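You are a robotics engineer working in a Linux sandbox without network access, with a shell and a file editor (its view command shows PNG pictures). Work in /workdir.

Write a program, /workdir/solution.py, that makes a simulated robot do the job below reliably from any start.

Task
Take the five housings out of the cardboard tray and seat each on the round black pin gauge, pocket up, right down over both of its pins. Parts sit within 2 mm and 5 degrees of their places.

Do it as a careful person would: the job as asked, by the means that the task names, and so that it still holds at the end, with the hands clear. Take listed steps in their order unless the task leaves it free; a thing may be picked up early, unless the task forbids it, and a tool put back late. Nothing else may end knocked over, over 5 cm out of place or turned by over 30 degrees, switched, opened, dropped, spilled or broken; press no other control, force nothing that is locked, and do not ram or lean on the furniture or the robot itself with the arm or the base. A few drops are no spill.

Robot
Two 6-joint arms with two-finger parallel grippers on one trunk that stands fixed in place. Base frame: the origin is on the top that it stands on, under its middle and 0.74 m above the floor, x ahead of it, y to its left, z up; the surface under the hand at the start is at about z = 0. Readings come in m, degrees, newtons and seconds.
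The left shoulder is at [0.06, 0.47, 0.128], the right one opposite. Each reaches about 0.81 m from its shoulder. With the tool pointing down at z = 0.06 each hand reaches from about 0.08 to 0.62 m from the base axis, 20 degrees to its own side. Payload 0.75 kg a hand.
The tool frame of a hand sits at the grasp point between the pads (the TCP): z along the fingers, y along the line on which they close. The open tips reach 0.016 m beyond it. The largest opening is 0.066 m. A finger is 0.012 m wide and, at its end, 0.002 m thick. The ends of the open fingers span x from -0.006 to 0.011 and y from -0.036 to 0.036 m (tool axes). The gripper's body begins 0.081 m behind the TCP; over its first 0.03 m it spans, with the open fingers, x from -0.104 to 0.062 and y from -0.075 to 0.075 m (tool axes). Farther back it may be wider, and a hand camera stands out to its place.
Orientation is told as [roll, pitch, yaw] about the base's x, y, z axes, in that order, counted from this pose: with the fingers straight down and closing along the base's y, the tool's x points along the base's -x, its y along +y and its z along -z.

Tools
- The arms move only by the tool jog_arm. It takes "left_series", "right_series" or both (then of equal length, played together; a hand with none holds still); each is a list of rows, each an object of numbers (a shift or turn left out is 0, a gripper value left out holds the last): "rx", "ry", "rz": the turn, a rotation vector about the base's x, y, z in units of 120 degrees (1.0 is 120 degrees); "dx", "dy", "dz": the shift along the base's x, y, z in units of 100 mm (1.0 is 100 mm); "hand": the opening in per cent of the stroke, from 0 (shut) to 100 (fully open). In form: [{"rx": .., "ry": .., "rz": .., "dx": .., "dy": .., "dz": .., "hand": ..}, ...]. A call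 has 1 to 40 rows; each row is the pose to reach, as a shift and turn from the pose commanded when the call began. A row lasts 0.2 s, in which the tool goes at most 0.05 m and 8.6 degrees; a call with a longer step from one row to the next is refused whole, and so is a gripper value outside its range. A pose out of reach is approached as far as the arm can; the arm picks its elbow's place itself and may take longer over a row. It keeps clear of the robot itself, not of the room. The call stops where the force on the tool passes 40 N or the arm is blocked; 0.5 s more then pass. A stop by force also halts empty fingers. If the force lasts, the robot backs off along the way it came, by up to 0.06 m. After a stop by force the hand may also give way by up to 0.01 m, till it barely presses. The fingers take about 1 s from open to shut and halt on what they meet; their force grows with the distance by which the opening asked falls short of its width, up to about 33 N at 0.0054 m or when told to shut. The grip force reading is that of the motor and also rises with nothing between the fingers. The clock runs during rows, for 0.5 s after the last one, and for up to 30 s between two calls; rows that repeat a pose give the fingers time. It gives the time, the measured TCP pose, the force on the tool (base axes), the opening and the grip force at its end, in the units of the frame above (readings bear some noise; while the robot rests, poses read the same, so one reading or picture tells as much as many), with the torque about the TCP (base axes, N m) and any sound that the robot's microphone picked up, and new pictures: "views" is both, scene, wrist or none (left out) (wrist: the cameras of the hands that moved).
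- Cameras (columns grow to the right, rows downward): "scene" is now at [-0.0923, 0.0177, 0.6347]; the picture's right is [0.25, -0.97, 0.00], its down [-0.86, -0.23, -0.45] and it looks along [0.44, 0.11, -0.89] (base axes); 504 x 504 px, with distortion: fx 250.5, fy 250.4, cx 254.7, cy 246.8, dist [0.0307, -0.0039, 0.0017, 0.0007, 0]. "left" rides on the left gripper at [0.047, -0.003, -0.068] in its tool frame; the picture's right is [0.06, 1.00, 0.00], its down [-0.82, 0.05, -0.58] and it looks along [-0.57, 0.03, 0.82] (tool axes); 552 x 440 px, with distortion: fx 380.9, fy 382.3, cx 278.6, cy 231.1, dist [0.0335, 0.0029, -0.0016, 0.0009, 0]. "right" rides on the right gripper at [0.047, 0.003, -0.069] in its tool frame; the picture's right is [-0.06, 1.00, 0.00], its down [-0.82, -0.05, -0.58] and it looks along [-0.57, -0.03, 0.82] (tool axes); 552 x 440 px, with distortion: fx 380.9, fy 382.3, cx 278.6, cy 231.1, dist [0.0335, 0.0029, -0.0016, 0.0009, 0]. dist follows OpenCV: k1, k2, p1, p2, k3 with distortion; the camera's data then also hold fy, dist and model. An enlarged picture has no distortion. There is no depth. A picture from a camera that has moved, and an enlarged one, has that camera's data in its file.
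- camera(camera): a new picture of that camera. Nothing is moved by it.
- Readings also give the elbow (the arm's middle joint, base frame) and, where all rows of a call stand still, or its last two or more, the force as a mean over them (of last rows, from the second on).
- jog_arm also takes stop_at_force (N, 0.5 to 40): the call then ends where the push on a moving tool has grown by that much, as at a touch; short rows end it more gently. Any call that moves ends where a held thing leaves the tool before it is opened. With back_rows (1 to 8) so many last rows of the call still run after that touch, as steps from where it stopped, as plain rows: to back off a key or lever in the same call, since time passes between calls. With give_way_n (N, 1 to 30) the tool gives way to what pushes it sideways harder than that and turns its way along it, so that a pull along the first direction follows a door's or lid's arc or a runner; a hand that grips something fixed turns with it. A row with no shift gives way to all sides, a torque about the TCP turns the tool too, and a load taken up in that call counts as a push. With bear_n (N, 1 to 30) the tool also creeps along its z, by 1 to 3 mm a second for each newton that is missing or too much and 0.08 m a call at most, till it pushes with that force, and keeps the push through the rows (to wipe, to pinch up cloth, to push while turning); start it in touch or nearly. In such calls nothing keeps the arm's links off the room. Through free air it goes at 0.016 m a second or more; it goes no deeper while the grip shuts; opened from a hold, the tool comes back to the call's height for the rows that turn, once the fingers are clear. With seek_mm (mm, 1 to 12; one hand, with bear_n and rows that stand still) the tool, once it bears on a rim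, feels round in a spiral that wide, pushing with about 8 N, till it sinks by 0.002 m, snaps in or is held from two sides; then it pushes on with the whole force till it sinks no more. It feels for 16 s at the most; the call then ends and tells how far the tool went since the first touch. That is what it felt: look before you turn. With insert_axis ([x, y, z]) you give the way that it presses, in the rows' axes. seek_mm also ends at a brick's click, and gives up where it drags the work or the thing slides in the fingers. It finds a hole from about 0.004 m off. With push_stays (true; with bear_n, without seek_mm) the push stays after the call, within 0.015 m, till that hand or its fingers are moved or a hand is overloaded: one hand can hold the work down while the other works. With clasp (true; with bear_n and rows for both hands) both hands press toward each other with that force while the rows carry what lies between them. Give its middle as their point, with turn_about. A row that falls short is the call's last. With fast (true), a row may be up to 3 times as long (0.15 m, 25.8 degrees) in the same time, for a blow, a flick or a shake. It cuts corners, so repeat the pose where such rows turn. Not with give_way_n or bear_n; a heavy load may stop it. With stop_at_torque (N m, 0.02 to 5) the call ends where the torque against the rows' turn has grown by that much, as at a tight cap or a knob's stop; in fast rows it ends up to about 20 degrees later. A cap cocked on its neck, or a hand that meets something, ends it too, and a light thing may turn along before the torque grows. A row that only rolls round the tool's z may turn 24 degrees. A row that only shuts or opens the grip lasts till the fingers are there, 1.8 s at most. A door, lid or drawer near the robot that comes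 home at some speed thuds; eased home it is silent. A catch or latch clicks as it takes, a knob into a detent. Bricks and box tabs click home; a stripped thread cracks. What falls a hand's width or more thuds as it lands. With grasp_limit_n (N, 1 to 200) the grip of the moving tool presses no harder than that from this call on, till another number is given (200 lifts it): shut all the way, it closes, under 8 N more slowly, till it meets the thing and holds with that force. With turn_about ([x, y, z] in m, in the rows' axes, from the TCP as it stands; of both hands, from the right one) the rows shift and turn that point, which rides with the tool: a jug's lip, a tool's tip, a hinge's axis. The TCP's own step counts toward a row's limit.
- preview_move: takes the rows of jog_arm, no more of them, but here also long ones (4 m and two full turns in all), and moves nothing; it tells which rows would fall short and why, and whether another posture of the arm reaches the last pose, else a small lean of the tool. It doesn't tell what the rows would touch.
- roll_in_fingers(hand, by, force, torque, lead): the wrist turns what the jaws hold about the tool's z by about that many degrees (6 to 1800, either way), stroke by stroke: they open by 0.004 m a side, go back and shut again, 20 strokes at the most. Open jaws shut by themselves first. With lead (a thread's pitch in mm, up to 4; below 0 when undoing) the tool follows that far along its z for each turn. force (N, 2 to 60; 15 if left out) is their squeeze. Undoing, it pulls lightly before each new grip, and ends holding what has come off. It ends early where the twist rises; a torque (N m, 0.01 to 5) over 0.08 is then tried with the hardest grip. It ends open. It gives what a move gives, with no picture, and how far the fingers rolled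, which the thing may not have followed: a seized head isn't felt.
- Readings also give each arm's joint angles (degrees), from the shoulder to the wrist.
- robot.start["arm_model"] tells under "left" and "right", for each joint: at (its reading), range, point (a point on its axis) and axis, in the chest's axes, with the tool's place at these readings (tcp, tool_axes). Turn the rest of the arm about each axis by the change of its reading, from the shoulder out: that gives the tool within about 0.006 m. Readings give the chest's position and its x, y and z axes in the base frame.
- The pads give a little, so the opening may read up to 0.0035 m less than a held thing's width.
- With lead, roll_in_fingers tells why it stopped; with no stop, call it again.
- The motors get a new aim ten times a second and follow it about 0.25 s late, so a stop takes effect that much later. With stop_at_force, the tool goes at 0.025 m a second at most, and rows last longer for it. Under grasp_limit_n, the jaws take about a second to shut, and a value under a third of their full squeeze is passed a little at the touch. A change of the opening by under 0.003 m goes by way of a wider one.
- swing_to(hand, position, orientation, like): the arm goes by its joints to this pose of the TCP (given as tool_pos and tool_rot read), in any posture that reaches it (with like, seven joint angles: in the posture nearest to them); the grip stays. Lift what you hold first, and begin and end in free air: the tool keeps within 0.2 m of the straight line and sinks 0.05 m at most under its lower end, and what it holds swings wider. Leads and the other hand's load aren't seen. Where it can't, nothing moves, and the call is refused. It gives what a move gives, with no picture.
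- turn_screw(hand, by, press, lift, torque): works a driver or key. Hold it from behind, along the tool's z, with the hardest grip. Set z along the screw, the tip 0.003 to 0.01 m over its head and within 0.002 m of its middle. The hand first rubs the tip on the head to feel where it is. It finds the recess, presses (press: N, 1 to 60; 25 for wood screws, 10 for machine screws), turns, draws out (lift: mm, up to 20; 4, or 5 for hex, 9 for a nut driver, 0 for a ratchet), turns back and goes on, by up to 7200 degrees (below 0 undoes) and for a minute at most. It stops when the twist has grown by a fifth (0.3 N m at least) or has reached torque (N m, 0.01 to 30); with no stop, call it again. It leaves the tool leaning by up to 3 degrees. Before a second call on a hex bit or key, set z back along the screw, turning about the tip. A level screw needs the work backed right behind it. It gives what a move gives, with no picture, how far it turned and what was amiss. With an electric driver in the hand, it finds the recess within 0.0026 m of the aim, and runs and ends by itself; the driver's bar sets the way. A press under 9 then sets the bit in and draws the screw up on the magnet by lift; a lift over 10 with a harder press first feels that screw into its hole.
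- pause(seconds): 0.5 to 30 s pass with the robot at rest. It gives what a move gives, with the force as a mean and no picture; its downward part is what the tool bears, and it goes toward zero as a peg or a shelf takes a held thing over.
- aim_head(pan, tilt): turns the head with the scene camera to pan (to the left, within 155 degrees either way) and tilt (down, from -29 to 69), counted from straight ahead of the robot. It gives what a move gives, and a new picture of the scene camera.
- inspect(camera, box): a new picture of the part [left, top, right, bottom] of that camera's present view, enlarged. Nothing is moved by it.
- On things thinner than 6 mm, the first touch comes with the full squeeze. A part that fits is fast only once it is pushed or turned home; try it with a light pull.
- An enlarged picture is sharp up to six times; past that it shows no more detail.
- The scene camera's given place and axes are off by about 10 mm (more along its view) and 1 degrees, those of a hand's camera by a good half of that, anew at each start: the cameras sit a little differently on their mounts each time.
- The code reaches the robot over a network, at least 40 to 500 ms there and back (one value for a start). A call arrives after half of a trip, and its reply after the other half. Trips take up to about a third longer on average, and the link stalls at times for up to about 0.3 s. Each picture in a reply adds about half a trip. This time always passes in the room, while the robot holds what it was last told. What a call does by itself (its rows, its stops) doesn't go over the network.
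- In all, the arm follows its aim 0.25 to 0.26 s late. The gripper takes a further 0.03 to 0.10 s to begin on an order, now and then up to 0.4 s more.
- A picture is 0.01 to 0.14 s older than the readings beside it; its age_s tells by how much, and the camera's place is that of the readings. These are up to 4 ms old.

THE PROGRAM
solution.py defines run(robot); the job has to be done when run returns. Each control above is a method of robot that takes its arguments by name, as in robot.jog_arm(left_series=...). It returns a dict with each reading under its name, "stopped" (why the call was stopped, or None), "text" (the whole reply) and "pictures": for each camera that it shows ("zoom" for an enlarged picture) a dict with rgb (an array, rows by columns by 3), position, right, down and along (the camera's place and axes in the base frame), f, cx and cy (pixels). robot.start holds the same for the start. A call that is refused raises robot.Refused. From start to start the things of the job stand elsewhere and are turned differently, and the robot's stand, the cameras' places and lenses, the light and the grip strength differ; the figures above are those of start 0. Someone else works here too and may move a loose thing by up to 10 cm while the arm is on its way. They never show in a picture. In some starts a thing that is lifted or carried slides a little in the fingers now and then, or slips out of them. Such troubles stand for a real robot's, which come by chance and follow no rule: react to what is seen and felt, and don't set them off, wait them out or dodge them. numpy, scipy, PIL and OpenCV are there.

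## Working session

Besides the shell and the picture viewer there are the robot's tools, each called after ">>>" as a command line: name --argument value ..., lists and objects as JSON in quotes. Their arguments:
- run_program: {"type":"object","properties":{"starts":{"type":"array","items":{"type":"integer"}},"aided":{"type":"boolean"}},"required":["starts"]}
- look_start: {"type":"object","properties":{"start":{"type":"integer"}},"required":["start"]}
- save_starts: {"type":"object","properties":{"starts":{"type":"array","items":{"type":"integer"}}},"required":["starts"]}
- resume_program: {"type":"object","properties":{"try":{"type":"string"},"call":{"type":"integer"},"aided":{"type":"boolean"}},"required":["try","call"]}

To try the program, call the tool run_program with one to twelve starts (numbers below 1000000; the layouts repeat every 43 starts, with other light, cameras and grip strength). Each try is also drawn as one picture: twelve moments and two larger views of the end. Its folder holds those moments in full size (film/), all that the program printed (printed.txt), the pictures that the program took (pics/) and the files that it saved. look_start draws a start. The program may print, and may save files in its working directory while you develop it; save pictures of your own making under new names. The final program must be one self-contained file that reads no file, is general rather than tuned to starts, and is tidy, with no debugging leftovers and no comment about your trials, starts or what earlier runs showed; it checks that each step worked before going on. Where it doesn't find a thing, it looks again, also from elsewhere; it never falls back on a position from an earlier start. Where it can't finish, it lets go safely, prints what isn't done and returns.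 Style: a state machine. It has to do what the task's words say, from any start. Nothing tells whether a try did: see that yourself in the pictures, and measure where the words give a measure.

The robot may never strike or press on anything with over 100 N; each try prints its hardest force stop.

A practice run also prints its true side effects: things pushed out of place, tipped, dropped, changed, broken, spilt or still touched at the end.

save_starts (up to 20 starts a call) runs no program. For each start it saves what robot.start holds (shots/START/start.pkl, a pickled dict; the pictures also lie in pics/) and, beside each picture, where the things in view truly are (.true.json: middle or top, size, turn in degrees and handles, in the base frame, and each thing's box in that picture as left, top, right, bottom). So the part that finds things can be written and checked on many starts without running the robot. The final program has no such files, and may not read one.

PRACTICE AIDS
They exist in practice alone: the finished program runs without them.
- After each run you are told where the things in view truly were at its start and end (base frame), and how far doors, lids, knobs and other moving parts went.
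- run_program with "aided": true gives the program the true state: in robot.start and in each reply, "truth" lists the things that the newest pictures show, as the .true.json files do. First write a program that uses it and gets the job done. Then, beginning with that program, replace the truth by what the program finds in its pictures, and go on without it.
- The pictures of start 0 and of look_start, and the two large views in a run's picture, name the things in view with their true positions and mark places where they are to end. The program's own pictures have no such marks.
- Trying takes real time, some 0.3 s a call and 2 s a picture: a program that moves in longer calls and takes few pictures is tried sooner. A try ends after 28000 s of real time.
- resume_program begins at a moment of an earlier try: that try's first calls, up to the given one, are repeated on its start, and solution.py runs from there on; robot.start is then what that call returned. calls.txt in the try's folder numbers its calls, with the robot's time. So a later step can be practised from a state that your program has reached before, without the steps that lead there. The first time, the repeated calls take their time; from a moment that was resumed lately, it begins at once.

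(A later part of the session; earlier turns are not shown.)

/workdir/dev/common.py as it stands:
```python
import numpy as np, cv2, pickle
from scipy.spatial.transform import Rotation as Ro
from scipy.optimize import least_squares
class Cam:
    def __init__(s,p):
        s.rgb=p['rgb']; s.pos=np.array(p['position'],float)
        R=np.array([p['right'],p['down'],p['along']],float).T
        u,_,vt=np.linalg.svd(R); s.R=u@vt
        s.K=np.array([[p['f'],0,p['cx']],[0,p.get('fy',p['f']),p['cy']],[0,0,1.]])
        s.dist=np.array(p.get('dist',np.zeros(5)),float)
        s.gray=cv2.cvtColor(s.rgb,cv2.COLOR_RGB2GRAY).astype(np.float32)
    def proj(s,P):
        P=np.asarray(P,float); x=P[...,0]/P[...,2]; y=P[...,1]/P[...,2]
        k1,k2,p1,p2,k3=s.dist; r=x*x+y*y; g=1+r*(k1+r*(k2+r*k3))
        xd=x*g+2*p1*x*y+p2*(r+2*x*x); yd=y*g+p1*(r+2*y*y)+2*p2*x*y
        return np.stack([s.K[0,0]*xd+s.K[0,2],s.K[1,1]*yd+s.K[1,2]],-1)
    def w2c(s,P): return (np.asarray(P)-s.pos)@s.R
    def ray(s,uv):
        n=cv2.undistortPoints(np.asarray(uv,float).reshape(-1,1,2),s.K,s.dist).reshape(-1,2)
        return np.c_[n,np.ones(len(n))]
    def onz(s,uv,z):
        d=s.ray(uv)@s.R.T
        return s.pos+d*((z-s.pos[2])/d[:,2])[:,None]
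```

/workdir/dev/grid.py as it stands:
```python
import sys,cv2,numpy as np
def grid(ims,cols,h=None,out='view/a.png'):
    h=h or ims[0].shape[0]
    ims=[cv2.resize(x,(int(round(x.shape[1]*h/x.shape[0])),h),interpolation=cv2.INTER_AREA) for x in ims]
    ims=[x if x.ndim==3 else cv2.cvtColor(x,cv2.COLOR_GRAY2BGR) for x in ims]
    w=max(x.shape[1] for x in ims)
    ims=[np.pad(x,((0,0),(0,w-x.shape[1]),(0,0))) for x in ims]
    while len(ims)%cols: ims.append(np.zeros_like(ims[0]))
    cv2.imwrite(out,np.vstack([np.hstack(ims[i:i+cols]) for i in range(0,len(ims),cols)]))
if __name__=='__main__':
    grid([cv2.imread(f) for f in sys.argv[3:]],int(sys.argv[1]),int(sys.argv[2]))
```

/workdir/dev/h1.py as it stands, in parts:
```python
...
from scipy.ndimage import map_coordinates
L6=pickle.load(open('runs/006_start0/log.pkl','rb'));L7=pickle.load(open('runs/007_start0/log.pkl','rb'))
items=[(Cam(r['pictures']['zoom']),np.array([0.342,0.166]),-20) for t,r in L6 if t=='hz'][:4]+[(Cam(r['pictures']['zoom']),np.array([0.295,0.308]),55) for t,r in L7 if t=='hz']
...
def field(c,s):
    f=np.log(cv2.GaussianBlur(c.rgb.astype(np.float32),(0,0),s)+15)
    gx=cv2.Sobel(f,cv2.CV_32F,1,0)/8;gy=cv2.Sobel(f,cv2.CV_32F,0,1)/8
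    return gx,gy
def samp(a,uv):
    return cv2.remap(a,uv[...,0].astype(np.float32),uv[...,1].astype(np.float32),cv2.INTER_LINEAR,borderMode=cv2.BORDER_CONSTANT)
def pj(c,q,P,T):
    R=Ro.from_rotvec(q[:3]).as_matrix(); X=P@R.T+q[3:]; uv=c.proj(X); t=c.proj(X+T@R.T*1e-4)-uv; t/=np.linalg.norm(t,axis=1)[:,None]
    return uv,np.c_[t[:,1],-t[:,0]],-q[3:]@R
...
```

View /workdir/view/a.png

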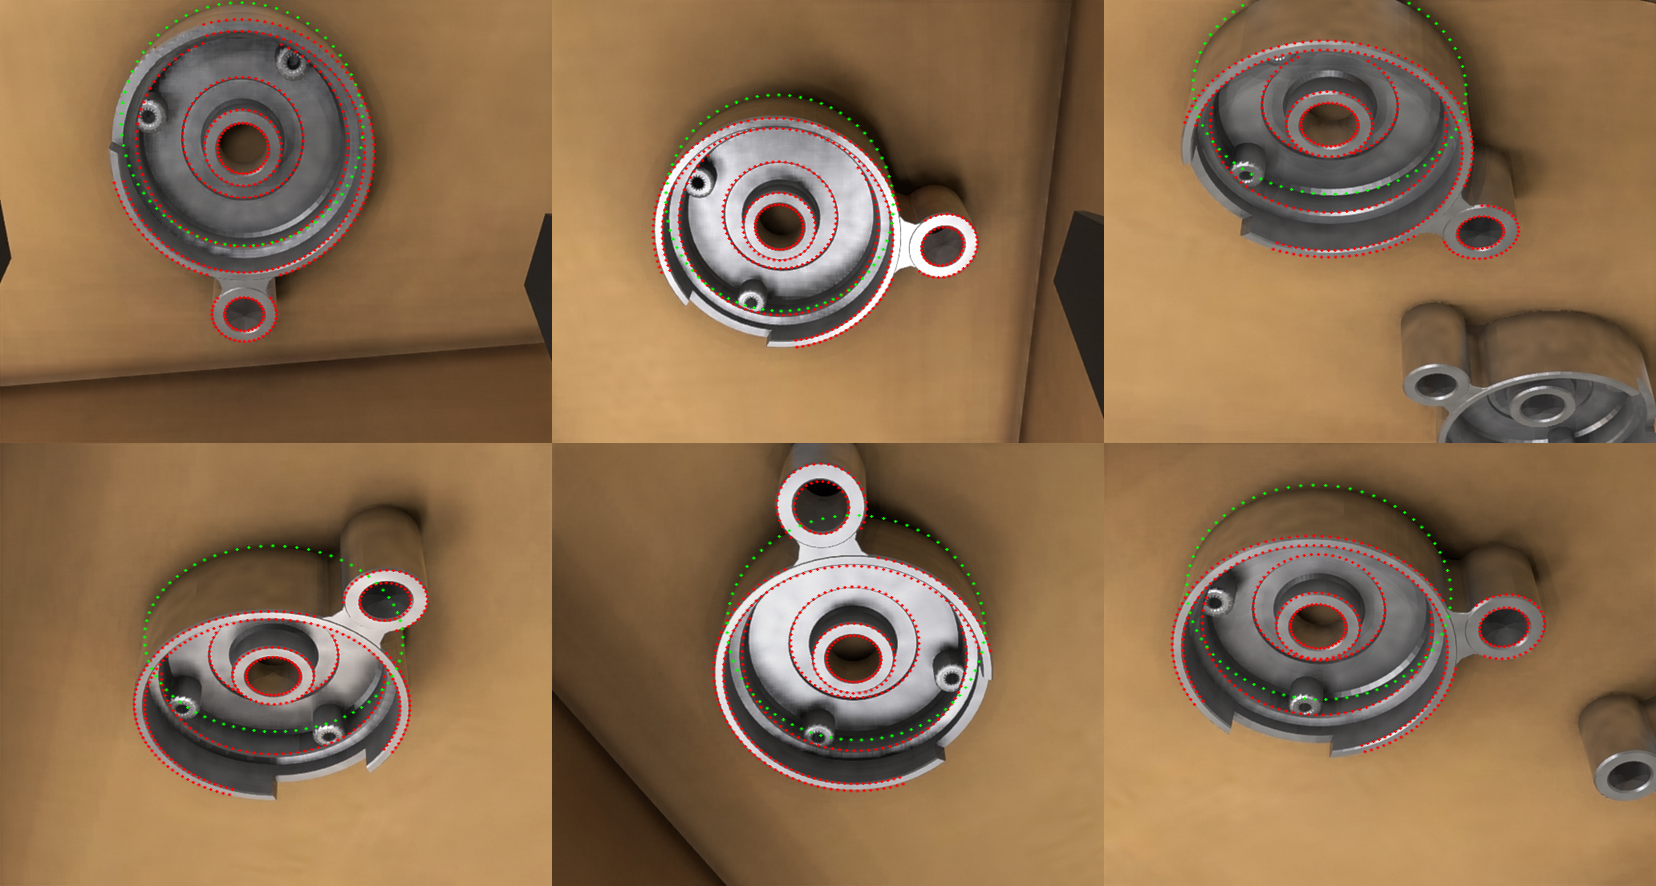

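```bash
cd /workdir; cat > dev/g2.py <<'E'
import sys; sys.path.insert(0,'dev')
from h1 import *
x1,obs=pickle.load(open('dev/g1.pkl','rb'))
cams=[Cam(r['pictures']['right']) for t,r in L6 if t=='g']
sc=33.8/36.2
poses=[np.r_[x1[4+6*k:7+6*k],x1[7+6*k:10+6*k]*sc] for k in range(7)]
views=[(cams[k],k) for k in (0,1,2,3,4,6)]
g7=Cam([r for t,r in L7 if t=='g'][0]['pictures']['right'])
# pose of the low view from hand-picked points
gz=[Cam(r['pictures']['zoom']) for t,r in L7 if t=='gz']
def st(R,h,a): a=np.radians(a); return [R*np.cos(a),R*np.sin(a),h]
pairs=[(0,(353,255),st(.0338,.0077,216)),(0,(48,60),st(.0676,.0102,216)),(1,(243,279),st(.0338,.0077,144)),(1,(527,57),st(.0676,.0102,144)),(2,(229,403),st(.0338,.0077,0)),(3,(228,285),st(.0934,0,180))]
Rw=np.eye(3); q=np.r_[Ro.from_matrix(g7.R.T@Rw).as_rotvec(),g7.w2c([0.345,-0.128,0.015])]
s=least_squares(lambda q:np.concatenate([gz[i].proj(Ro.from_rotvec(q[:3]).apply(p)+q[3:])-u for i,u,p in pairs]),q); print(s.fun.round(1))
poses[5]=s.x; views+=[(g7,5)]+[(c,5) for c in gz]
names='R1 h1 t1 s1 r1 R2 h2 t2 s2 r2 R3 h3 r3 Rp zp Rb zb'.split()
v0=np.array([67.6,10.7,2.7,7.7,4.6,33.8,8.2,2.1,5.8,3.6,93.4,0.5,3.5,101,-0.5,101.5,-14])/1000
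def pts(v):
    R1,h1,t1,s1,r1,R2,h2,t2,s2,r2,R3,h3,r3,Rp,zp,Rb,zb=v
    P=[];T=[];I=[];N=[]
    def add(R,a0,r,z,k,i):
        a=np.arange(k)*2*np.pi/k; c=st(R,z,a0); n=np.c_[np.cos(a),np.sin(a),0*a]
        P.append(c+r*n);T.append(np.c_[-np.sin(a),np.cos(a),0*a]);I.append(np.full(k,i));N.append(n)
    for a in range(0,360,72):
        add(R1,a,t1,h1,20,0);add(R1,a,r1,s1,24,1);add(R1,a,r1,0,24,2)
        add(R1-0.0338,a,t2,h2,20,0);add(R1-0.0338,a,r2,s2,24,1);add(R1-0.0338,a,r2,0,24,2)
        add(R3,a+36,r3,h3,24,3)
    add(0,0,Rp,zp,120,4);add(0,0,Rb,zb,120,5)
    return np.vstack(P),np.vstack(T),np.concatenate(I),np.vstack(N)
def match(c,G,q,P,T,I,N,L):
    uv,n,eye=pj(c,q,P,T); s=np.arange(-L,L+.01,0.5); S=uv[:,None]+n[:,None]*s[None,:,None]
    g=np.linalg.norm(samp(G[0],S)*n[:,None,0:1]+samp(G[1],S)*n[:,None,1:2],axis=2)
    pk=(g[:,1:-1]>g[:,:-2])&(g[:,1:-1]>=g[:,2:]); sc=pk*np.sqrt(g[:,1:-1])*np.exp(-(s[1:-1]/L)**2)
    j=sc.argmax(1)+1; r=np.arange(len(j)); a,b,cc=g[r,j-1],g[r,j],g[r,j+1]
    o=s[j]+0.25*(a-cc)/np.minimum(a-2*b+cc,-1e-9)
    d=eye-P; d/=np.linalg.norm(d,axis=1)[:,None]; fc=(d*N).sum(1)
    ok=(sc.max(1)>0)&(b>0.02)&(uv>3).all(1)&(uv<np.array(c.rgb.shape[1::-1])-4).all(1)
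    ok&=np.where(I==1,fc>-0.1,np.where(np.isin(I,[2,5]),fc>0.15,np.where(I==4,fc<0,True)))
    if c.K[0,0]<500: ok&=~np.isin(I,[1,2])
    return uv+n*o[:,None],n,ok
Gs=[field(c,0.8) for c,_ in views]
x=np.r_[v0,np.concatenate(poses)]; nv=len(v0)
for it,L in enumerate([6,6,5,4,4,3,3,2,2]):
    P,T,I,N=pts(x[:nv]); M=[match(c,G,x[nv+6*k:nv+6+6*k],P,T,I,N,L*(1.5 if c.K[0,0]>500 else 0.7)) for (c,k),G in zip(views,Gs)]
    def res(x):
        P,T,I,N=pts(x[:nv]); out=[(x[:nv]-v0)*300]
        for (c,k),(m,n,ok) in zip(views,M):
            q=x[nv+6*k:nv+6+6*k]; out.append(((c.proj(Ro.from_rotvec(q[:3]).apply(P[ok])+q[3:])-m[ok])*n[ok]).sum(1))
        return np.concatenate(out)
    s=least_squares(res,x,loss='cauchy',f_scale=L/6,x_scale='jac',max_nfev=10); x=s.x
print(dict(zip(names,(x[:nv]*1000).round(2).tolist())),np.median(abs(s.fun)))
ims=[]
P,T,I,N=pts(x[:nv])
for (c,k),(m,n,ok) in zip(views,M):
    q=x[nv+6*k:nv+6+6*k]; uv,n,eye=pj(c,q,P,T); im=c.rgb[...,::-1].copy()
    Rw=c.R@Ro.from_rotvec(q[:3]).as_matrix(); print((c.pos+c.R@q[3:]).round(4),Ro.from_matrix(Rw).as_euler('xyz',degrees=True).round(2))
    for u in uv[ok]: cv2.circle(im,tuple((u*16).astype(int)),12,(0,0,255),-1,cv2.LINE_AA,4)
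    ims.append(im)
grid([ims[i] for i in (1,6,7,8,9,10)],3)
E
python3 dev/g2.py
```

```text
[-0.8  1.7  1.7 -2.7 -2.   2.4  4.7 -4.  -1.9 -0.8 -2.9  4. ]
{'R1': 67.65, 'h1': 11.14, 't1': 2.91, 's1': -2.6, 'r1': -13.54, 'R2': 33.8, 'h2': 8.18, 't2': 2.32, 's2': 5.71, 'r2': 3.78, 'R3': 93.41, 'h3': 0.22, 'r3': 4.04, 'Rp': 103.08, 'zp': 0.74, 'Rb': 102.34, 'zb': -9.93} 0.2786484450126103
[ 0.3437 -0.1305  0.0156] [-0.75 -1.52 -0.38]
[ 0.342  -0.1289  0.0146] [-0.78 -1.32 -0.16]
[ 0.3298 -0.126   0.0132] [-0.73 -1.3  -0.13]
[ 0.3226 -0.1365  0.0127] [-0.66 -1.04 -0.32]
[ 0.342  -0.1418  0.0148] [-0.84 -1.29 -0.3 ]
[ 0.341  -0.1283  0.0126] [-1.11 -1.22 -0.16]
[ 0.3403 -0.127   0.0164] [-0.27 -1.43  0.14]
[ 0.3402 -0.1271  0.0163] [-0.29 -1.42  0.15]
[ 0.3402 -0.1271  0.0161] [-0.3  -1.41  0.16]
[ 0.3401 -0.1272  0.016 ] [-0.32 -1.4   0.16]
[ 0.34   -0.1273  0.0159] [-0.34 -1.39  0.16]
```

View /workdir/view/a.png

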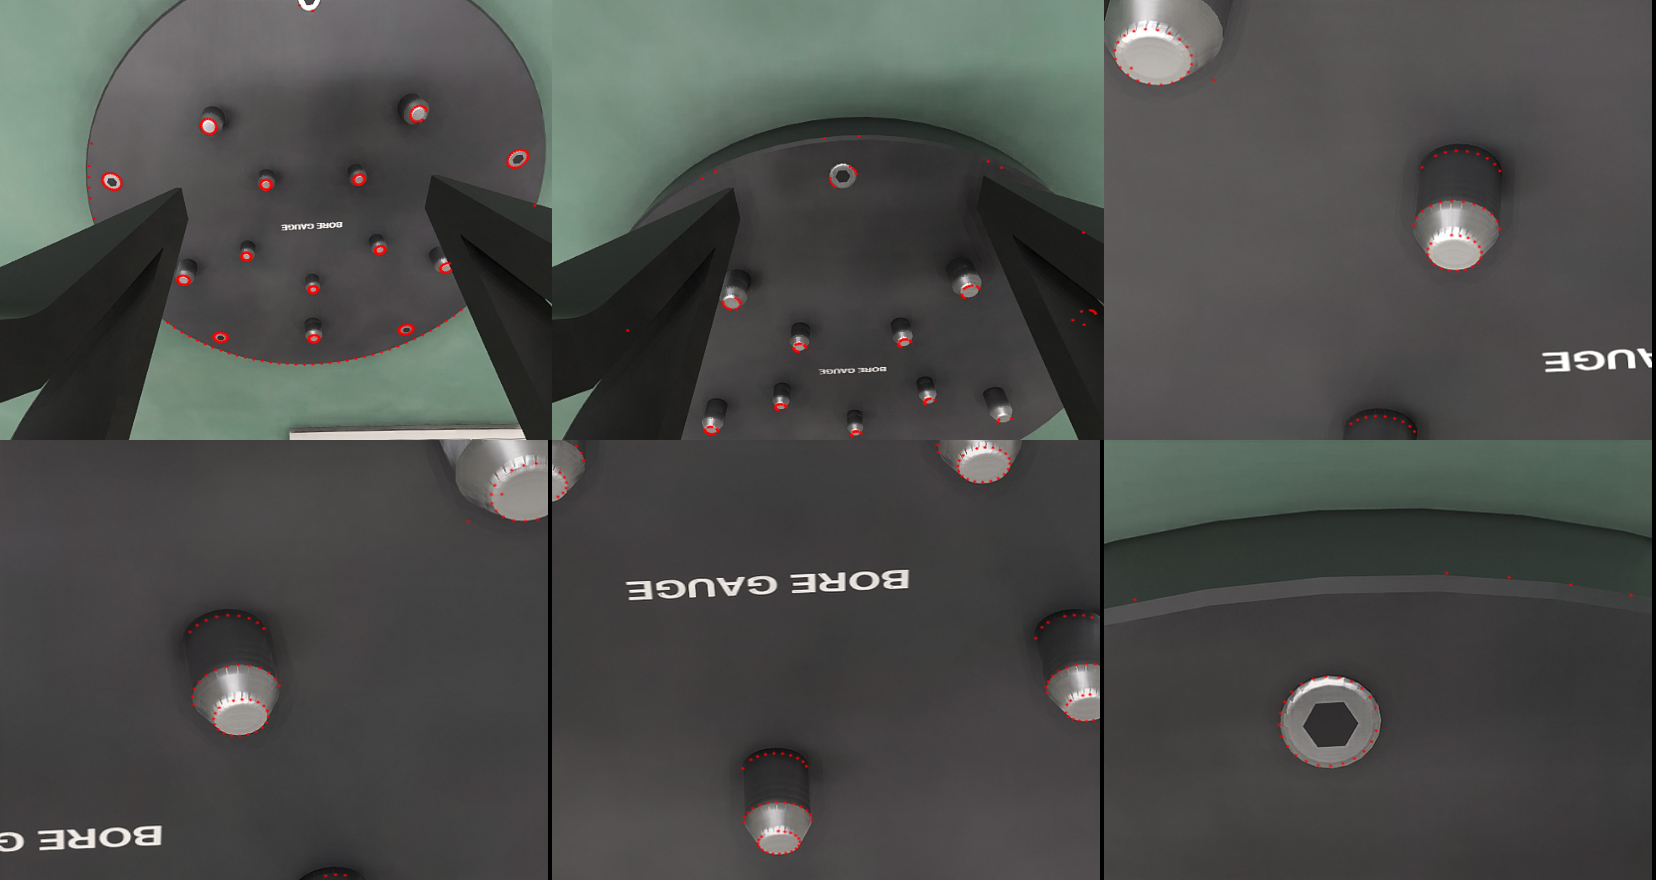

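```bash
cd /workdir; cat > dev/f1.py <<'E'
import sys; sys.path.insert(0,'dev')
from h1 import *
def st(R,h,a): a=np.radians(a); return [R*np.cos(a),R*np.sin(a),h]
P=[];T=[]
def add(R,a0,r,z,k):
    a=np.arange(k)*2*np.pi/k; P.append(st(R,z,a0)+r*np.c_[np.cos(a),np.sin(a),0*a]);T.append(np.c_[-np.sin(a),np.cos(a),0*a])
for a in range(0,360,72): add(.06765,a,.0029,.0119,16);add(.03385,a,.0023,.009,16);add(.0934,a+36,.00405,.001,24)
P=np.vstack(P);T=np.vstack(T)
def track(c,q,Ls):
    G=field(c,0.8)
    for L in Ls:
        uv,n,eye=pj(c,q,P,T); s=np.arange(-L,L+.01,0.5); S=uv[:,None]+n[:,None]*s[None,:,None]
        g=-(samp(G[0],S)*n[:,None,0:1]+samp(G[1],S)*n[:,None,1:2]).sum(2)*np.sign(((uv-c.proj(Ro.from_rotvec(q[:3]).apply(P+np.cross(T,[0,0,1])*-1e-4)+q[3:]))*n).sum(1))[:,None]
        j=(g[:,1:-1]*np.exp(-(s[1:-1]/L/1.5)**2)).argmax(1)+1; r=np.arange(len(j)); a,b,cc=g[r,j-1],g[r,j],g[r,j+1]
        o=s[j]+np.clip(0.25*(a-cc)/np.minimum(a-2*b+cc,-1e-9),-.3,.3); ok=b>0.12; m=uv+n*o[:,None]
        q=least_squares(lambda q:((c.proj(Ro.from_rotvec(q[:3]).apply(P[ok])+q[3:])-m[ok])*n[ok]).sum(1),q,loss='cauchy',f_scale=L/5,x_scale='jac').x
    return q,ok.sum()
def M(R,t): m=np.eye(4); m[:3,:3]=R; m[:3,3]=t; return m
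def Rt(rpy): return Ro.from_euler('xyz',rpy,degrees=True).as_matrix()@np.diag([-1.,1,-1])
Gw=M(Ro.from_euler('xyz',[-0.8,-1.3,-0.16],degrees=True).as_matrix(),[0.342,-0.1289,0.0138])
cmd=np.zeros(6); first=None
for t,r in L7:
    if t=='s0' or isinstance(t,tuple):
        c=Cam(r['pictures']['right']); C=M(c.R,c.pos); X=np.linalg.inv(C)@Gw
        q,n=track(c,np.r_[Ro.from_matrix(X[:3,:3]).as_rotvec(),X[:3,3]],[9,7,5,3,2,2]); X=M(Ro.from_rotvec(q[:3]).as_matrix(),q[3:]); Gw=C@X
        W=M(Rt(r['right_tool_rot']),r['right_tool_pos'])
        if first is None: first=(Gw.copy(),np.linalg.inv(C)@W,np.array(r['right_tool_pos']))
        else:
            i=['dx','dy','dz','rx','ry','rz'].index(t[0]); cmd[i]+=t[1]*(100 if i<3 else 120)
        Wt=first[0]@np.linalg.inv(X)@first[1]; Wr=C@first[1]
        rv=lambda W:Ro.from_matrix(W[:3,:3]@np.diag([-1.,1,-1])).as_rotvec(degrees=True)
        f=lambda v,p=1:' '.join(f'{x:5.{p}f}' for x in v)
        print(f(cmd),'|',f((Wr[:3,3]-[0.3,-0.133,0.1])*1000),f(rv(Wr)),'|',f((Wt-Wr)[:3,3]*1000),f(rv(Wt)-rv(Wr)),'|',f(r['right_contact_force'],0))
E
python3 dev/f1.py
```

```text
  0.0   0.0   0.0   0.0   0.0   0.0 |  -3.1  -1.8  -4.6  -0.5   0.3   0.1 |   0.0   0.0   0.0  -0.0   0.0  -0.0 |    -6    -8    -2
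  2.0   0.0   0.0   0.0   0.0   0.0 |  -1.7  -2.2  -5.5  -0.6   0.4   0.1 |   0.0   0.0  -0.1   0.0  -0.0  -0.0 |    -7   -10    -3
  4.0   0.0   0.0   0.0   0.0   0.0 |   1.1  -2.4  -5.2  -0.5   0.3   0.1 |  -0.1   0.2  -0.1   0.0  -0.0   0.0 |    -8    -9    -2
  6.0   0.0   0.0   0.0   0.0   0.0 |   2.5  -2.4  -5.2  -0.5   0.3   0.1 |   0.2   0.0   0.1   0.0  -0.0   0.0 |    -8    -9    -3
  8.0   0.0   0.0   0.0   0.0   0.0 |   4.8  -2.1  -4.8  -0.4   0.3   0.1 |   0.0  -0.2   0.1   0.0  -0.0  -0.0 |    -8   -10    -2
 10.0   0.0   0.0   0.0   0.0   0.0 |   6.4  -2.2  -4.4  -0.5   0.3   0.1 |   0.2  -0.0   0.2   0.0  -0.0   0.0 |    -8    -9    -2
 12.0   0.0   0.0   0.0   0.0   0.0 |   8.1  -2.3  -4.9  -0.5   0.3   0.1 |   0.2   0.1   0.0   0.0   0.0   0.0 |    -8    -9    -2
 14.0   0.0   0.0   0.0   0.0   0.0 |  10.2  -2.3  -4.9  -0.5   0.3   0.1 |   0.1  -0.0   0.3   0.0   0.0   0.0 |    -9   -10    -3
 16.0   0.0   0.0   0.0   0.0   0.0 |  12.6  -1.8  -5.1  -0.5   0.3   0.1 |   0.2  -0.3   0.4   0.0   0.0   0.0 |    -8   -10    -2
 14.0   0.0   0.0   0.0   0.0   0.0 |  12.8  -1.7  -5.0  -0.5   0.3   0.1 |   0.2  -0.3   0.4   0.0   0.0   0.0 |    -3    -2     1
 12.0   0.0   0.0   0.0   0.0   0.0 |  12.3  -1.5  -5.1  -0.5   0.3   0.0 |   0.3  -0.3   0.4   0.0   0.0   0.0 |     2     1     2
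 10.0   0.0   0.0   0.0   0.0   0.0 |  10.2  -1.8  -6.4  -0.7   0.5   0.0 |   0.3   0.2   0.4   0.0   0.0  -0.0 |     4     4     2
  8.0   0.0   0.0   0.0   0.0   0.0 |   8.9  -1.6  -7.5  -0.8   0.6   0.0 |   0.0   0.2   0.4   0.0   0.0  -0.0 |     4     5     3
  6.0   0.0   0.0   0.0   0.0   0.0 |   6.9  -1.8  -8.5  -1.0   0.7   0.0 |   0.1   0.2   0.1   0.0   0.0  -0.0 |     5     6     3
  4.0   0.0   0.0   0.0   0.0   0.0 |   4.6  -1.3  -9.7  -1.1   0.8   0.0 |   0.2   0.1   0.3   0.0  -0.0  -0.0 |     5     6     2
  2.0   0.0   0.0   0.0   0.0   0.0 |   2.2  -1.9 -11.3  -1.3   1.0   0.1 |   0.4   0.1   0.2   0.0   0.0  -0.0 |     7     8     2
  0.0   0.0   0.0   0.0   0.0   0.0 |   0.6  -1.4 -12.3  -1.3   1.0   0.1 |   0.3   0.1   0.3   0.0  -0.0  -0.0 |     6     9     1
  0.0   2.0   0.0   0.0   0.0   0.0 |  -0.5  -0.6 -12.4  -1.3   1.0   0.1 |   0.3  -0.0   0.4  -0.0  -0.0  -0.0 |     2     1    -1
  0.0   4.0   0.0   0.0   0.0   0.0 |  -1.6   0.3 -12.0  -1.3   0.9   0.0 |   0.4  -0.1   0.2   0.0   0.0  -0.0 |    -3    -5    -3
  0.0   6.0   0.0   0.0   0.0   0.0 |  -1.5   1.6 -10.6  -1.1   0.8   0.0 |   0.4   0.1   0.1   0.0   0.0  -0.0 |    -4    -6    -4
  0.0   8.0   0.0   0.0   0.0   0.0 |  -1.2   4.3  -8.5  -0.8   0.6   0.0 |   0.2   0.0  -0.0   0.0   0.0  -0.0 |    -5    -9    -3
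  0.0  10.0   0.0   0.0   0.0   0.0 |  -0.8   6.2  -6.6  -0.6   0.4   0.0 |   0.2  -0.1  -0.0   0.0   0.0  -0.0 |    -6    -9    -3
  0.0  12.0   0.0   0.0   0.0   0.0 |  -1.4   8.0  -5.2  -0.5   0.4  -0.0 |   0.3  -0.0  -0.3  -0.0   0.0   0.0 |    -7   -11    -3
  0.0  14.0   0.0   0.0   0.0   0.0 |  -0.8  10.1  -5.4  -0.5   0.3   0.0 |   0.3  -0.1  -0.2  -0.0   0.0   0.0 |    -6   -11    -2
  0.0  16.0   0.0   0.0   0.0   0.0 |  -1.0  12.0  -5.4  -0.5   0.3   0.0 |   0.3  -0.0  -0.2  -0.0  -0.0   0.0 |    -6   -10    -2
  0.0  14.0   0.0   0.0   0.0   0.0 |  -0.9  12.3  -5.4  -0.5   0.3   0.0 |   0.3  -0.1  -0.1  -0.0   0.0   0.0 |    -2    -4     0
  0.0  12.0   0.0   0.0   0.0   0.0 |  -1.0  12.3  -5.5  -0.5   0.4   0.0 |   0.3  -0.1  -0.1  -0.0   0.0   0.0 |     2     3     2
  0.0  10.0   0.0   0.0   0.0   0.0 |  -1.7  10.2  -7.8  -0.8   0.6   0.1 |   0.2  -0.1  -0.2  -0.0   0.0   0.0 |     3     6     2
  0.0   8.0   0.0   0.0   0.0   0.0 |  -1.9   7.7  -9.7  -1.1   0.8   0.1 |   0.4  -0.0  -0.1  -0.0   0.1  -0.0 |     4     8     1
  0.0   6.0   0.0   0.0   0.0   0.0 |  -1.5   5.9 -11.2  -1.3   0.9   0.1 |   0.5  -0.3  -0.1   0.0   0.0  -0.0 |     6     8     2
  0.0   4.0   0.0   0.0   0.0   0.0 |  -1.0   3.8 -12.9  -1.4   1.0   0.1 |   0.3  -0.0   0.2   0.0   0.0  -0.0 |     6    10     0
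  0.0   2.0   0.0   0.0   0.0   0.0 |  -1.9   2.3 -14.6  -1.7   1.1   0.1 |   0.3  -0.1   0.4   0.0  -0.0  -0.0 |     7    11     1
  0.0   0.0   0.0   0.0   0.0   0.0 |  -1.8  -0.3 -15.5  -1.8   1.3   0.1 |   0.4   0.1   0.4   0.0  -0.0  -0.0 |     7    11    -0
  0.0   0.0  -2.0   0.0   0.0   0.0 |  -2.4  -0.9 -16.9  -1.8   1.3   0.1 |   0.6  -0.1   0.2   0.0  -0.0  -0.0 |     7    11     0
  0.0   0.0  -4.0   0.0   0.0   0.0 |  -1.7  -0.6 -17.2  -1.6   1.1   0.1 |   0.4   0.0   0.2   0.0  -0.0  -0.1 |     7    10     0
  0.0   0.0  -6.0   0.0   0.0   0.0 |  -1.8  -1.0 -18.3  -1.5   1.0   0.1 |   0.4  -0.1   0.1   0.0   0.0  -0.1 |     4     7     1
  0.0   0.0  -8.0   0.0   0.0   0.0 |  -1.7  -0.7 -19.1  -1.3   0.9   0.1 |   0.5  -0.2   0.3   0.0  -0.0  -0.1 |     5     8    -0
  0.0   0.0 -10.0   0.0   0.0   0.0 |  -1.3  -0.3 -19.4  -1.1   0.8   0.1 |   0.7  -0.0   0.1   0.0  -0.0  -0.1 |     4     7     2
  0.0   0.0 -12.0   0.0   0.0   0.0 |  -1.2   0.0 -20.3  -1.0   0.7   0.1 |   0.6  -0.4   0.3   0.0   0.0  -0.1 |     4     8     3
  0.0   0.0 -14.0   0.0   0.0   0.0 |  -1.2  -0.3 -21.2  -0.9   0.6   0.1 |   0.7  -0.1   0.3   0.0  -0.0  -0.1 |     3     4     2
  0.0   0.0 -16.0   0.0   0.0   0.0 |  -1.0  -0.4 -22.1  -0.8   0.6   0.1 |   0.5  -0.4   0.0   0.0  -0.0  -0.1 |     5     6     2
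  0.0   0.0 -18.0   0.0   0.0   0.0 |  -0.7   0.1 -22.6  -0.6   0.4   0.1 |   0.5  -0.4   0.1   0.0  -0.0  -0.1 |     3     4     3
  0.0   0.0 -20.0   0.0   0.0   0.0 |  -1.0  -0.4 -24.6  -0.5   0.4   0.1 |   0.6  -0.4  -0.1   0.0  -0.0  -0.1 |     3     4     3
  0.0   0.0 -18.0   0.0   0.0   0.0 |  -1.0  -0.7 -24.9  -0.6   0.4   0.1 |   0.5  -0.5  -0.1   0.0  -0.1  -0.1 |     2     3     1
  0.0   0.0 -16.0   0.0   0.0   0.0 |  -1.9  -1.6 -25.3  -0.8   0.6   0.1 |   0.8  -0.4   0.3   0.0  -0.1  -0.1 |    -1    -0    -1
  0.0   0.0 -14.0   0.0   0.0   0.0 |  -2.6  -2.7 -24.8  -1.1   0.8   0.1 |   0.8  -0.3   0.0   0.0  -0.0  -0.1 |    -2    -3    -4
  0.0   0.0 -12.0   0.0   0.0   0.0 |  -3.1  -3.6 -24.6  -1.4   1.0   0.1 |   0.7  -0.1   0.2   0.0  -0.1  -0.1 |    -2    -4    -4
  0.0   0.0 -10.0   0.0   0.0   0.0 |  -2.9  -3.5 -23.8  -1.5   1.0   0.1 |   0.5  -0.4   0.3   0.1  -0.0  -0.1 |    -3    -4    -5
  0.0   0.0  -8.0   0.0   0.0   0.0 |  -2.9  -3.5 -22.3  -1.6   1.1   0.1 |   0.4  -0.3   0.2   0.0  -0.0  -0.1 |    -3    -5    -6
  0.0   0.0  -6.0   0.0   0.0   0.0 |  -2.9  -3.5 -21.5  -1.7   1.2   0.1 |   0.5  -0.3   0.3   0.0   0.0  -0.1 |    -2    -3    -5
  0.0   0.0  -4.0   0.0   0.0   0.0 |  -2.8  -3.5 -19.9  -1.8   1.2   0.1 |   0.4  -0.1   0.5   0.0   0.0  -0.1 |    -2    -3    -6
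  0.0   0.0  -2.0   0.0   0.0   0.0 |  -3.0  -3.8 -19.3  -1.8   1.3   0.0 |   0.5  -0.1   0.6   0.1   0.0  -0.0 |    -1    -2    -6
  0.0   0.0   0.0   0.0   0.0   0.0 |  -3.3  -4.2 -18.0  -2.0   1.4   0.0 |   0.4  -0.1   0.3   0.1  -0.0  -0.0 |    -2    -2    -7
  0.0   0.0   0.0   0.0   0.0   0.5 |  -3.0  -3.8 -16.3  -2.0   1.5   0.6 |   0.4   0.0   0.5   0.1  -0.0  -0.0 |    -3    -3    -5
  0.0   0.0   0.0   0.0   0.0   1.0 |  -2.7  -3.4 -15.8  -1.9   1.4   0.9 |   0.5  -0.2   0.4   0.0   0.0  -0.0 |     0     2    -3
  0.0   0.0   0.0   0.0   0.0   1.5 |  -2.5  -3.3 -15.4  -1.9   1.3   1.2 |   0.6  -0.2   0.5   0.0   0.0  -0.1 |     2     2    -3
  0.0   0.0   0.0   0.0   0.0   2.0 |  -2.7  -3.0 -15.1  -1.8   1.3   1.9 |   0.8  -0.3   0.5   0.0   0.0  -0.0 |    -0    -0    -4
  0.0   0.0   0.0   0.0   0.0   2.5 |  -2.3  -2.7 -14.6  -1.7   1.3   2.4 |   0.6  -0.4   0.4   0.0  -0.0  -0.0 |     0    -0    -4
  0.0   0.0   0.0   0.0   0.0   3.0 |  -2.3  -2.5 -14.1  -1.6   1.3   2.9 |   0.6  -0.5   0.2  -0.0   0.0  -0.0 |     2     4    -2
  0.0   0.0   0.0   0.0   0.0   2.5 |  -2.4  -2.3 -13.9  -1.6   1.3   2.8 |   0.7  -0.5   0.2   0.0   0.0  -0.0 |     2     4    -1
  0.0   0.0   0.0   0.0   0.0   2.0 |  -2.3  -2.3 -13.7  -1.5   1.3   2.8 |   0.7  -0.5   0.2  -0.0   0.0  -0.0 |     2     3    -2
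  0.0   0.0   0.0   0.0   0.0   1.5 |  -2.5  -2.9 -13.4  -1.6   1.3   2.1 |   0.7  -0.1   0.2   0.0   0.0  -0.0 |     1     2    -1
  0.0   0.0   0.0   0.0   0.0   1.0 |  -2.3  -2.6 -13.3  -1.5   1.3   1.5 |   0.5  -0.0   0.3   0.0   0.0  -0.0 |     3     6    -0
  0.0   0.0   0.0   0.0   0.0   0.5 |  -2.1  -2.5 -13.2  -1.5   1.2   0.5 |   0.4  -0.1   0.4   0.0  -0.0  -0.0 |    -0    -0    -4
  0.0   0.0   0.0   0.0   0.0   0.0 |  -1.7  -2.7 -12.9  -1.6   1.1   0.1 |   0.3   0.1   0.4   0.0   0.0  -0.0 |     0    -1    -2
  0.0   0.0   0.0   0.0   0.5   0.0 |  -2.8  -2.3 -12.3  -1.4   1.4   0.2 |   0.5   0.2   0.1   0.0  -0.0  -0.0 |    -3    -3    -4
  0.0   0.0   0.0   0.0   1.0   0.0 |  -2.5  -2.0 -11.9  -1.4   1.4   0.2 |   0.5   0.1   0.2   0.1  -0.0  -0.0 |    -1     0    -1
  0.0   0.0   0.0   0.0   1.5   0.0 |  -2.7  -2.6  -9.8  -1.2   2.4  -0.1 |   0.5   0.2   0.4   0.1   0.0  -0.0 |    -5    -5    -3
  0.0   0.0   0.0   0.0   2.0   0.0 |  -2.7  -2.6  -8.5  -1.2   2.8  -0.1 |   0.3   0.1   0.5   0.1   0.0   0.0 |    -5    -8    -3
  0.0   0.0   0.0   0.0   2.5   0.0 |  -2.8  -2.7  -8.2  -1.0   3.1  -0.0 |   0.3   0.3   0.7   0.1  -0.0  -0.0 |    -6    -7    -3
  0.0   0.0   0.0   0.0   3.0   0.0 |  -3.0  -2.8  -7.6  -0.9   3.3   0.0 |   0.5   0.5   0.5   0.1   0.0  -0.0 |    -7    -7    -3
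  0.0   0.0   0.0   0.0   3.5   0.0 |  -3.3  -2.7  -5.7  -0.7   4.0   0.1 |   0.6   0.4   0.8   0.1   0.0  -0.0 |    -7    -8    -3
  0.0   0.0   0.0   0.0   3.0   0.0 |  -2.5  -2.6  -5.4  -0.8   3.9   0.2 |   0.5   0.3   0.7   0.1   0.0   0.0 |    -5    -8    -1
  0.0   0.0   0.0   0.0   2.5   0.0 |  -0.7  -1.9  -5.6  -0.7   3.3   0.2 |   0.5   0.1   0.7   0.1   0.0  -0.0 |     2     1     2
  0.0   0.0   0.0   0.0   2.0   0.0 |  -0.2  -1.2  -6.4  -0.7   2.7   0.1 |   0.3   0.2   0.5   0.1   0.0   0.0 |     5     6     2
  0.0   0.0   0.0   0.0   1.5   0.0 |  -0.2  -1.6  -6.9  -0.8   2.6   0.1 |   0.4   0.2   0.7   0.1  -0.0  -0.0 |     3     2     1
  0.0   0.0   0.0   0.0   1.0   0.0 |   0.1  -0.7  -7.2  -0.8   2.1  -0.0 |   0.4   0.1   0.5   0.0   0.0  -0.0 |     4     5     3
  0.0   0.0   0.0   0.0   0.5   0.0 |   0.8  -1.2  -8.3  -1.0   1.6  -0.1 |   0.2   0.1   0.3   0.1  -0.0   0.0 |     6     6     3
  0.0   0.0   0.0   0.0   0.0   0.0 |   0.3  -0.8  -9.1  -1.2   1.2  -0.2 |   0.0   0.1   0.2   0.0  -0.0   0.0 |     4     6     2
  0.0   0.0   0.0   0.5   0.0   0.0 |  -0.4  -1.4 -12.3  -1.0   1.1  -0.1 |   0.3   0.2   0.3   0.0  -0.0  -0.0 |     6     9     1
  0.0   0.0   0.0   1.0   0.0   0.0 |  -0.6  -1.4 -13.1  -0.9   1.1  -0.2 |   0.3  -0.0   0.3   0.1  -0.0  -0.0 |     7    10    -0
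  0.0   0.0   0.0   1.5   0.0   0.0 |  -1.8  -0.7 -14.8  -0.5   1.3  -0.0 |   0.2  -0.0   0.3   0.0  -0.0  -0.0 |     6    11    -1
  0.0   0.0   0.0   2.0   0.0   0.0 |  -1.3  -0.7 -15.4  -0.0   1.2   0.0 |   0.5   0.1   0.1   0.0  -0.1  -0.0 |     7    10    -1
  0.0   0.0   0.0   2.5   0.0   0.0 |  -1.3  -0.6 -14.9   0.4   1.5   0.1 |   0.6  -0.1   0.0   0.0  -0.0  -0.0 |     8    11    -0
  0.0   0.0   0.0   3.0   0.0   0.0 |  -1.7  -1.0 -15.7   0.8   1.3   0.1 |   0.6  -0.1   0.1   0.1  -0.1  -0.0 |     7    12    -0
  0.0   0.0   0.0   3.5   0.0   0.0 |  -1.8  -1.1 -15.6   1.3   1.2   0.2 |   0.6  -0.2   0.1   0.0  -0.1  -0.0 |     6    11     0
  0.0   0.0   0.0   3.0   0.0   0.0 |  -1.8  -1.3 -15.5   1.3   1.2   0.1 |   0.5  -0.3   0.1   0.0  -0.1  -0.0 |     7    10    -1
  0.0   0.0   0.0   2.5   0.0   0.0 |  -2.5  -2.5 -15.0   0.9   1.3   0.2 |   0.6  -0.3  -0.2   0.0  -0.1  -0.1 |     2     3    -4
  0.0   0.0   0.0   2.0   0.0   0.0 |  -2.9  -3.6 -15.0   0.6   1.5   0.2 |   0.6  -0.3   0.3   0.0  -0.1  -0.0 |    -2    -3    -6
  0.0   0.0   0.0   1.5   0.0   0.0 |  -1.9  -3.5 -11.7   0.2   1.2  -0.0 |   0.4  -0.2   0.1   0.0  -0.0  -0.0 |    -3    -3    -3
  0.0   0.0   0.0   1.0   0.0   0.0 |  -1.6  -3.9 -11.0  -0.2   0.9  -0.1 |   0.2   0.0   0.2   0.0  -0.0  -0.0 |    -4    -7    -4
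  0.0   0.0   0.0   0.5   0.0   0.0 |  -1.2  -4.1  -8.7  -0.4   0.9  -0.1 |   0.1   0.2   0.0   0.0  -0.0  -0.0 |    -4    -7    -3
  0.0   0.0   0.0   0.0   0.0   0.0 |  -2.1  -3.2  -8.0  -0.6   0.8  -0.1 |   0.3  -0.0   0.2   0.0  -0.0  -0.0 |    -4    -7    -3
```

```bash
cd /workdir; cat > dev/kin.py <<'E'
import numpy as np
from scipy.spatial.transform import Rotation as Ro
def M(R,t): m=np.eye(4); m[:3,:3]=R; m[:3,3]=t; return m
def Rt(rpy): return Ro.from_euler('xyz',rpy,degrees=True).as_matrix()@np.diag([-1.,1,-1])
class Kin:
    def __init__(s,start,h):
        m=start['arm_model'][h]; k=[0,1,3,4,5,6]; C=np.array(start['chest axes']).T; c=np.array(start['chest position'])
        s.at=np.radians(m['at'])[k]; s.p=np.array(m['point'])[k]@C.T+c; s.a=np.array(m['axis'])[k]@C.T; s.a/=np.linalg.norm(s.a,axis=1)[:,None]
        s.T=M(Ro.from_matrix(C@np.array(m['tool_axes']).T).as_matrix(),C@m['tcp']+c)
    def fk(s,q):
        T=np.eye(4); A=[];P=[]
        for a,p,d in zip(s.a,s.p,q-s.at):
            A.append(T[:3,:3]@a);P.append(T[:3,:3]@p+T[:3,3]); R=Ro.from_rotvec(a*d).as_matrix(); T=T@M(R,p-R@p)
        T=T@s.T; A=np.array(A)
        return T,np.vstack([np.cross(A,T[:3,3]-np.array(P)).T,A.T])
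    def ik(s,T,q):
        q=q.copy()
        for i in range(20):
            F,J=s.fk(q); e=np.r_[T[:3,3]-F[:3,3],Ro.from_matrix(T[:3,:3]@F[:3,:3].T).as_rotvec()]
            q+=np.linalg.solve(J,e)
            if abs(e).max()<1e-7: break
        return q
E
cat > dev/f2.py <<'E'
import sys; sys.path.insert(0,'dev')
from common import *
from kin import *
L7=pickle.load(open('runs/007_start0/log.pkl','rb'))
K=Kin(L7[0][1],'right'); Tc=M(Rt([0,0,0]),[0.3,-0.133,0.1]); E=[];Q=[];QC=[];X=None
for t,r in L7:
    if t=='s0' or isinstance(t,tuple):
        if t!='s0':
            v=np.zeros(6); i=['dx','dy','dz','rx','ry','rz'].index(t[0]); v[i]=t[1]
            Tc=M(Ro.from_rotvec(v[3:]*120,degrees=True).as_matrix()@Tc[:3,:3],Tc[:3,3]+v[:3]*0.1)
        qr=np.radians(r['right_joint angles'])[[0,1,3,4,5,6]]; W=M(Rt(r['right_tool_rot']),r['right_tool_pos'])
        q=K.ik(W,qr); qc=K.ik(Tc,qr); Q.append(q);QC.append(qc);E.append(q-qr)
Q=np.degrees(Q);QC=np.degrees(QC);E=np.degrees(E); print(E.mean(0).round(3),E.std(0).round(3))
import matplotlib; matplotlib.use('Agg'); import matplotlib.pyplot as plt
f,a=plt.subplots(6,2,figsize=(15,11))
for j in range(6):
    a[j,0].plot(QC[:,j],'.-');a[j,0].plot(Q[:,j],'.-');a[j,1].plot(QC[:,j]-Q[:,j],'.-');a[j,1].grid()
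plt.tight_layout();plt.savefig('view/a.png',dpi=90)
E
python3 dev/f2.py
```

```text
[-0.008 -0.034  0.078 -0.017 -0.039 -0.016] [0.038 0.037 0.044 0.035 0.054 0.048]Traceback (most recent call last):
  File "/workdir/dev/f2.py", line 14, in <module>
    import matplotlib; matplotlib.use('Agg'); import matplotlib.pyplot as plt
    ^^^^^^^^^^^^^^^^^
ModuleNotFoundError: No module named 'matplotlib'
```

```bash
cd /workdir; cat > dev/plot.py <<'E'
import numpy as np, cv2
def panel(series,w=750,h=165,title=''):
    im=np.full((h,w,3),255,np.uint8); lo=min(np.nanmin(s) for s in series); hi=max(np.nanmax(s) for s in series)+1e-9
    Y=lambda v:int(h-8-(v-lo)/(hi-lo)*(h-16))
    if lo<0<hi: cv2.line(im,(0,Y(0)),(w,Y(0)),(200,200,200))
    for s,c in zip(series,[(200,0,0),(0,0,220),(0,150,0),(0,140,255)]):
        p=np.array([[50+i*(w-55)/max(1,len(s)-1),Y(v)] for i,v in enumerate(s)],np.int32); cv2.polylines(im,[p],False,c,1,cv2.LINE_AA)
        for q in p: cv2.circle(im,tuple(q),2,c,-1)
    cv2.putText(im,f'{hi:.2f}',(0,12),0,.4,(0,0,0));cv2.putText(im,f'{lo:.2f}',(0,h-4),0,.4,(0,0,0));cv2.putText(im,title,(0,h//2),0,.4,(0,0,0)); im[-1]=0
    return im
E
sed -i '/matplotlib/,$d' dev/f2.py; cat >> dev/f2.py <<'E'
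from plot import panel
cv2.imwrite('view/a.png',np.vstack([np.hstack([panel([QC[:,j],Q[:,j]],title=f'q{j}'),panel([QC[:,j]-Q[:,j]])]) for j in range(6)]))
E
python3 dev/f2.py
```

```text
[-0.008 -0.034  0.078 -0.017 -0.039 -0.016] [0.038 0.037 0.044 0.035 0.054 0.048]
```

View /workdir/view/a.png

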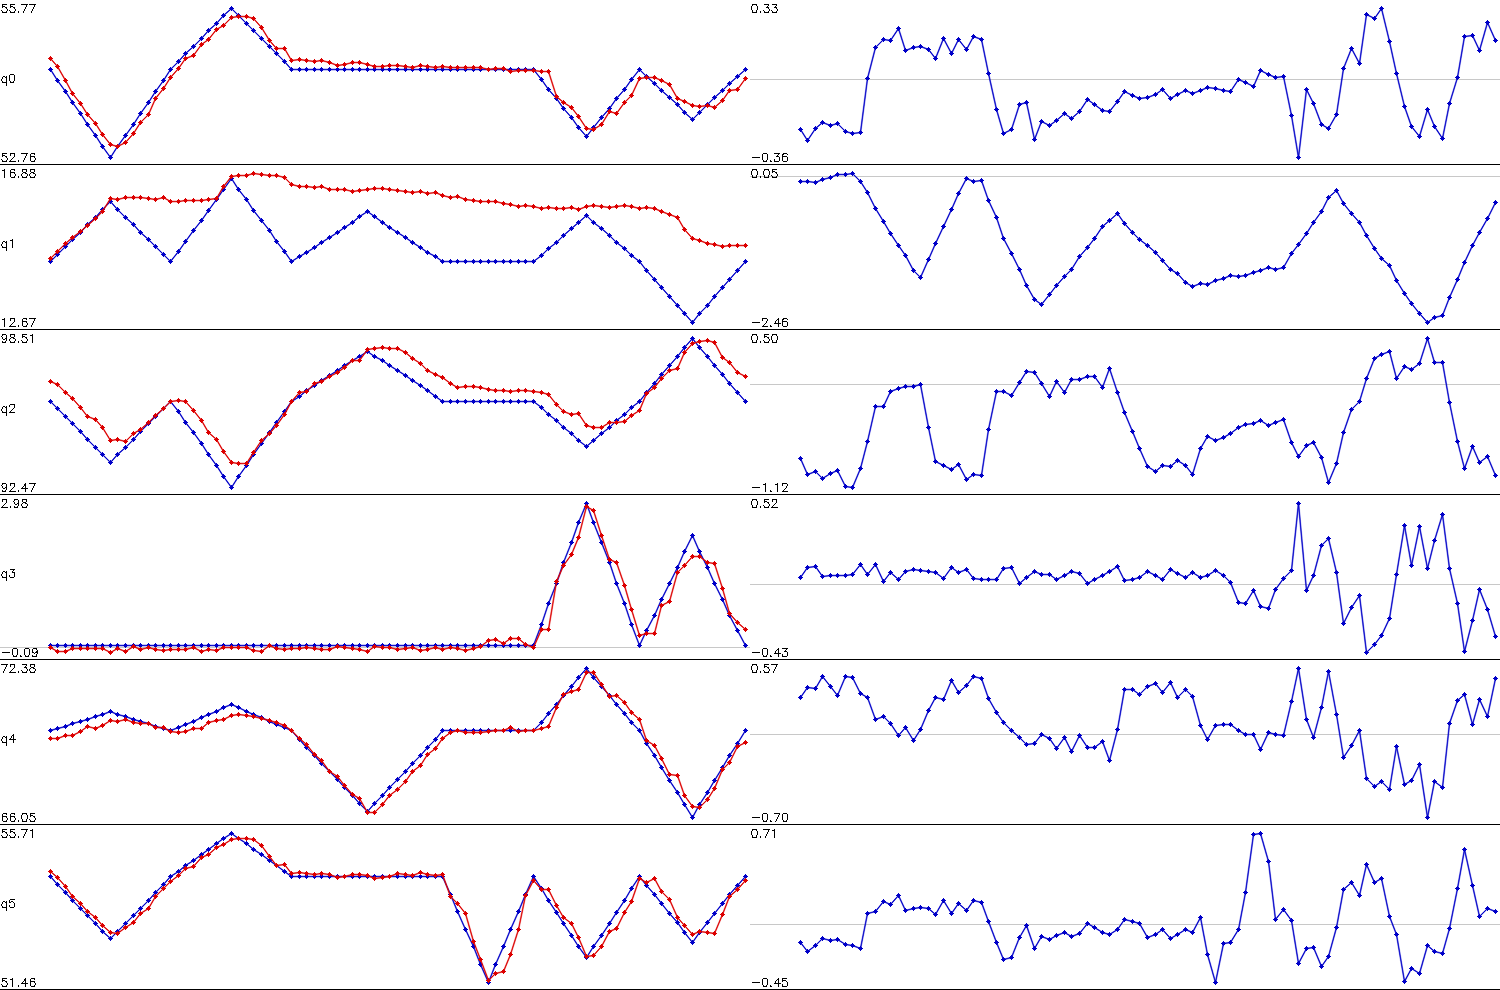

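```bash
cd /workdir; cat > solution.py <<'E'
import numpy as np, cv2, pickle
from scipy.spatial.transform import Rotation as Ro
LOG=[]
def run(robot):
    def rec(tag,r):
        LOG.append((tag,r)); return r
    rec('start',robot.start)
    for h,s in (('left',1),('right',-1)):
        robot.swing_to(hand=h,position=[0.3,s*0.44,0.2],orientation=[0,0,0])
        for o in (100,75,50,25,10):
            rec('f'+h,robot.jog_arm(**{h+'_series':[{'hand':o},{'hand':o}]},views='wrist'))
        robot.jog_arm(**{h+'_series':[{'hand':100}]})
    p=robot.start['pictures']['scene']
    pos=np.array([0.2,0.04,0.3]); v=pos-p['position']; v[1]=0; v/=np.linalg.norm(v)
    z=np.array([0,1.,0])
    for x in (-v,np.cross(z,v)):
        R=np.array([x,np.cross(z,x),z]).T
        rpy=Ro.from_matrix(R@np.diag([-1.,1,-1])).as_euler('xyz',degrees=True)
        try:
            r=rec('p',robot.swing_to(hand='right',position=pos.tolist(),orientation=rpy.tolist()))
        except robot.Refused as e:
            print(e); continue
        c=pos-z*0.07-p['position']; d=c@p['along']; u=p['cx']+p['f']*(c@p['right'])/d; w=p['cy']+p['f']*(c@p['down'])/d; s=p['f']*0.125/d
        rec('pz',robot.inspect(camera='scene',box=[int(u-s),int(w-s),int(u+s),int(w+s)]))
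    pickle.dump(LOG,open('log.pkl','wb'))
E
```

```text
(no output)
```

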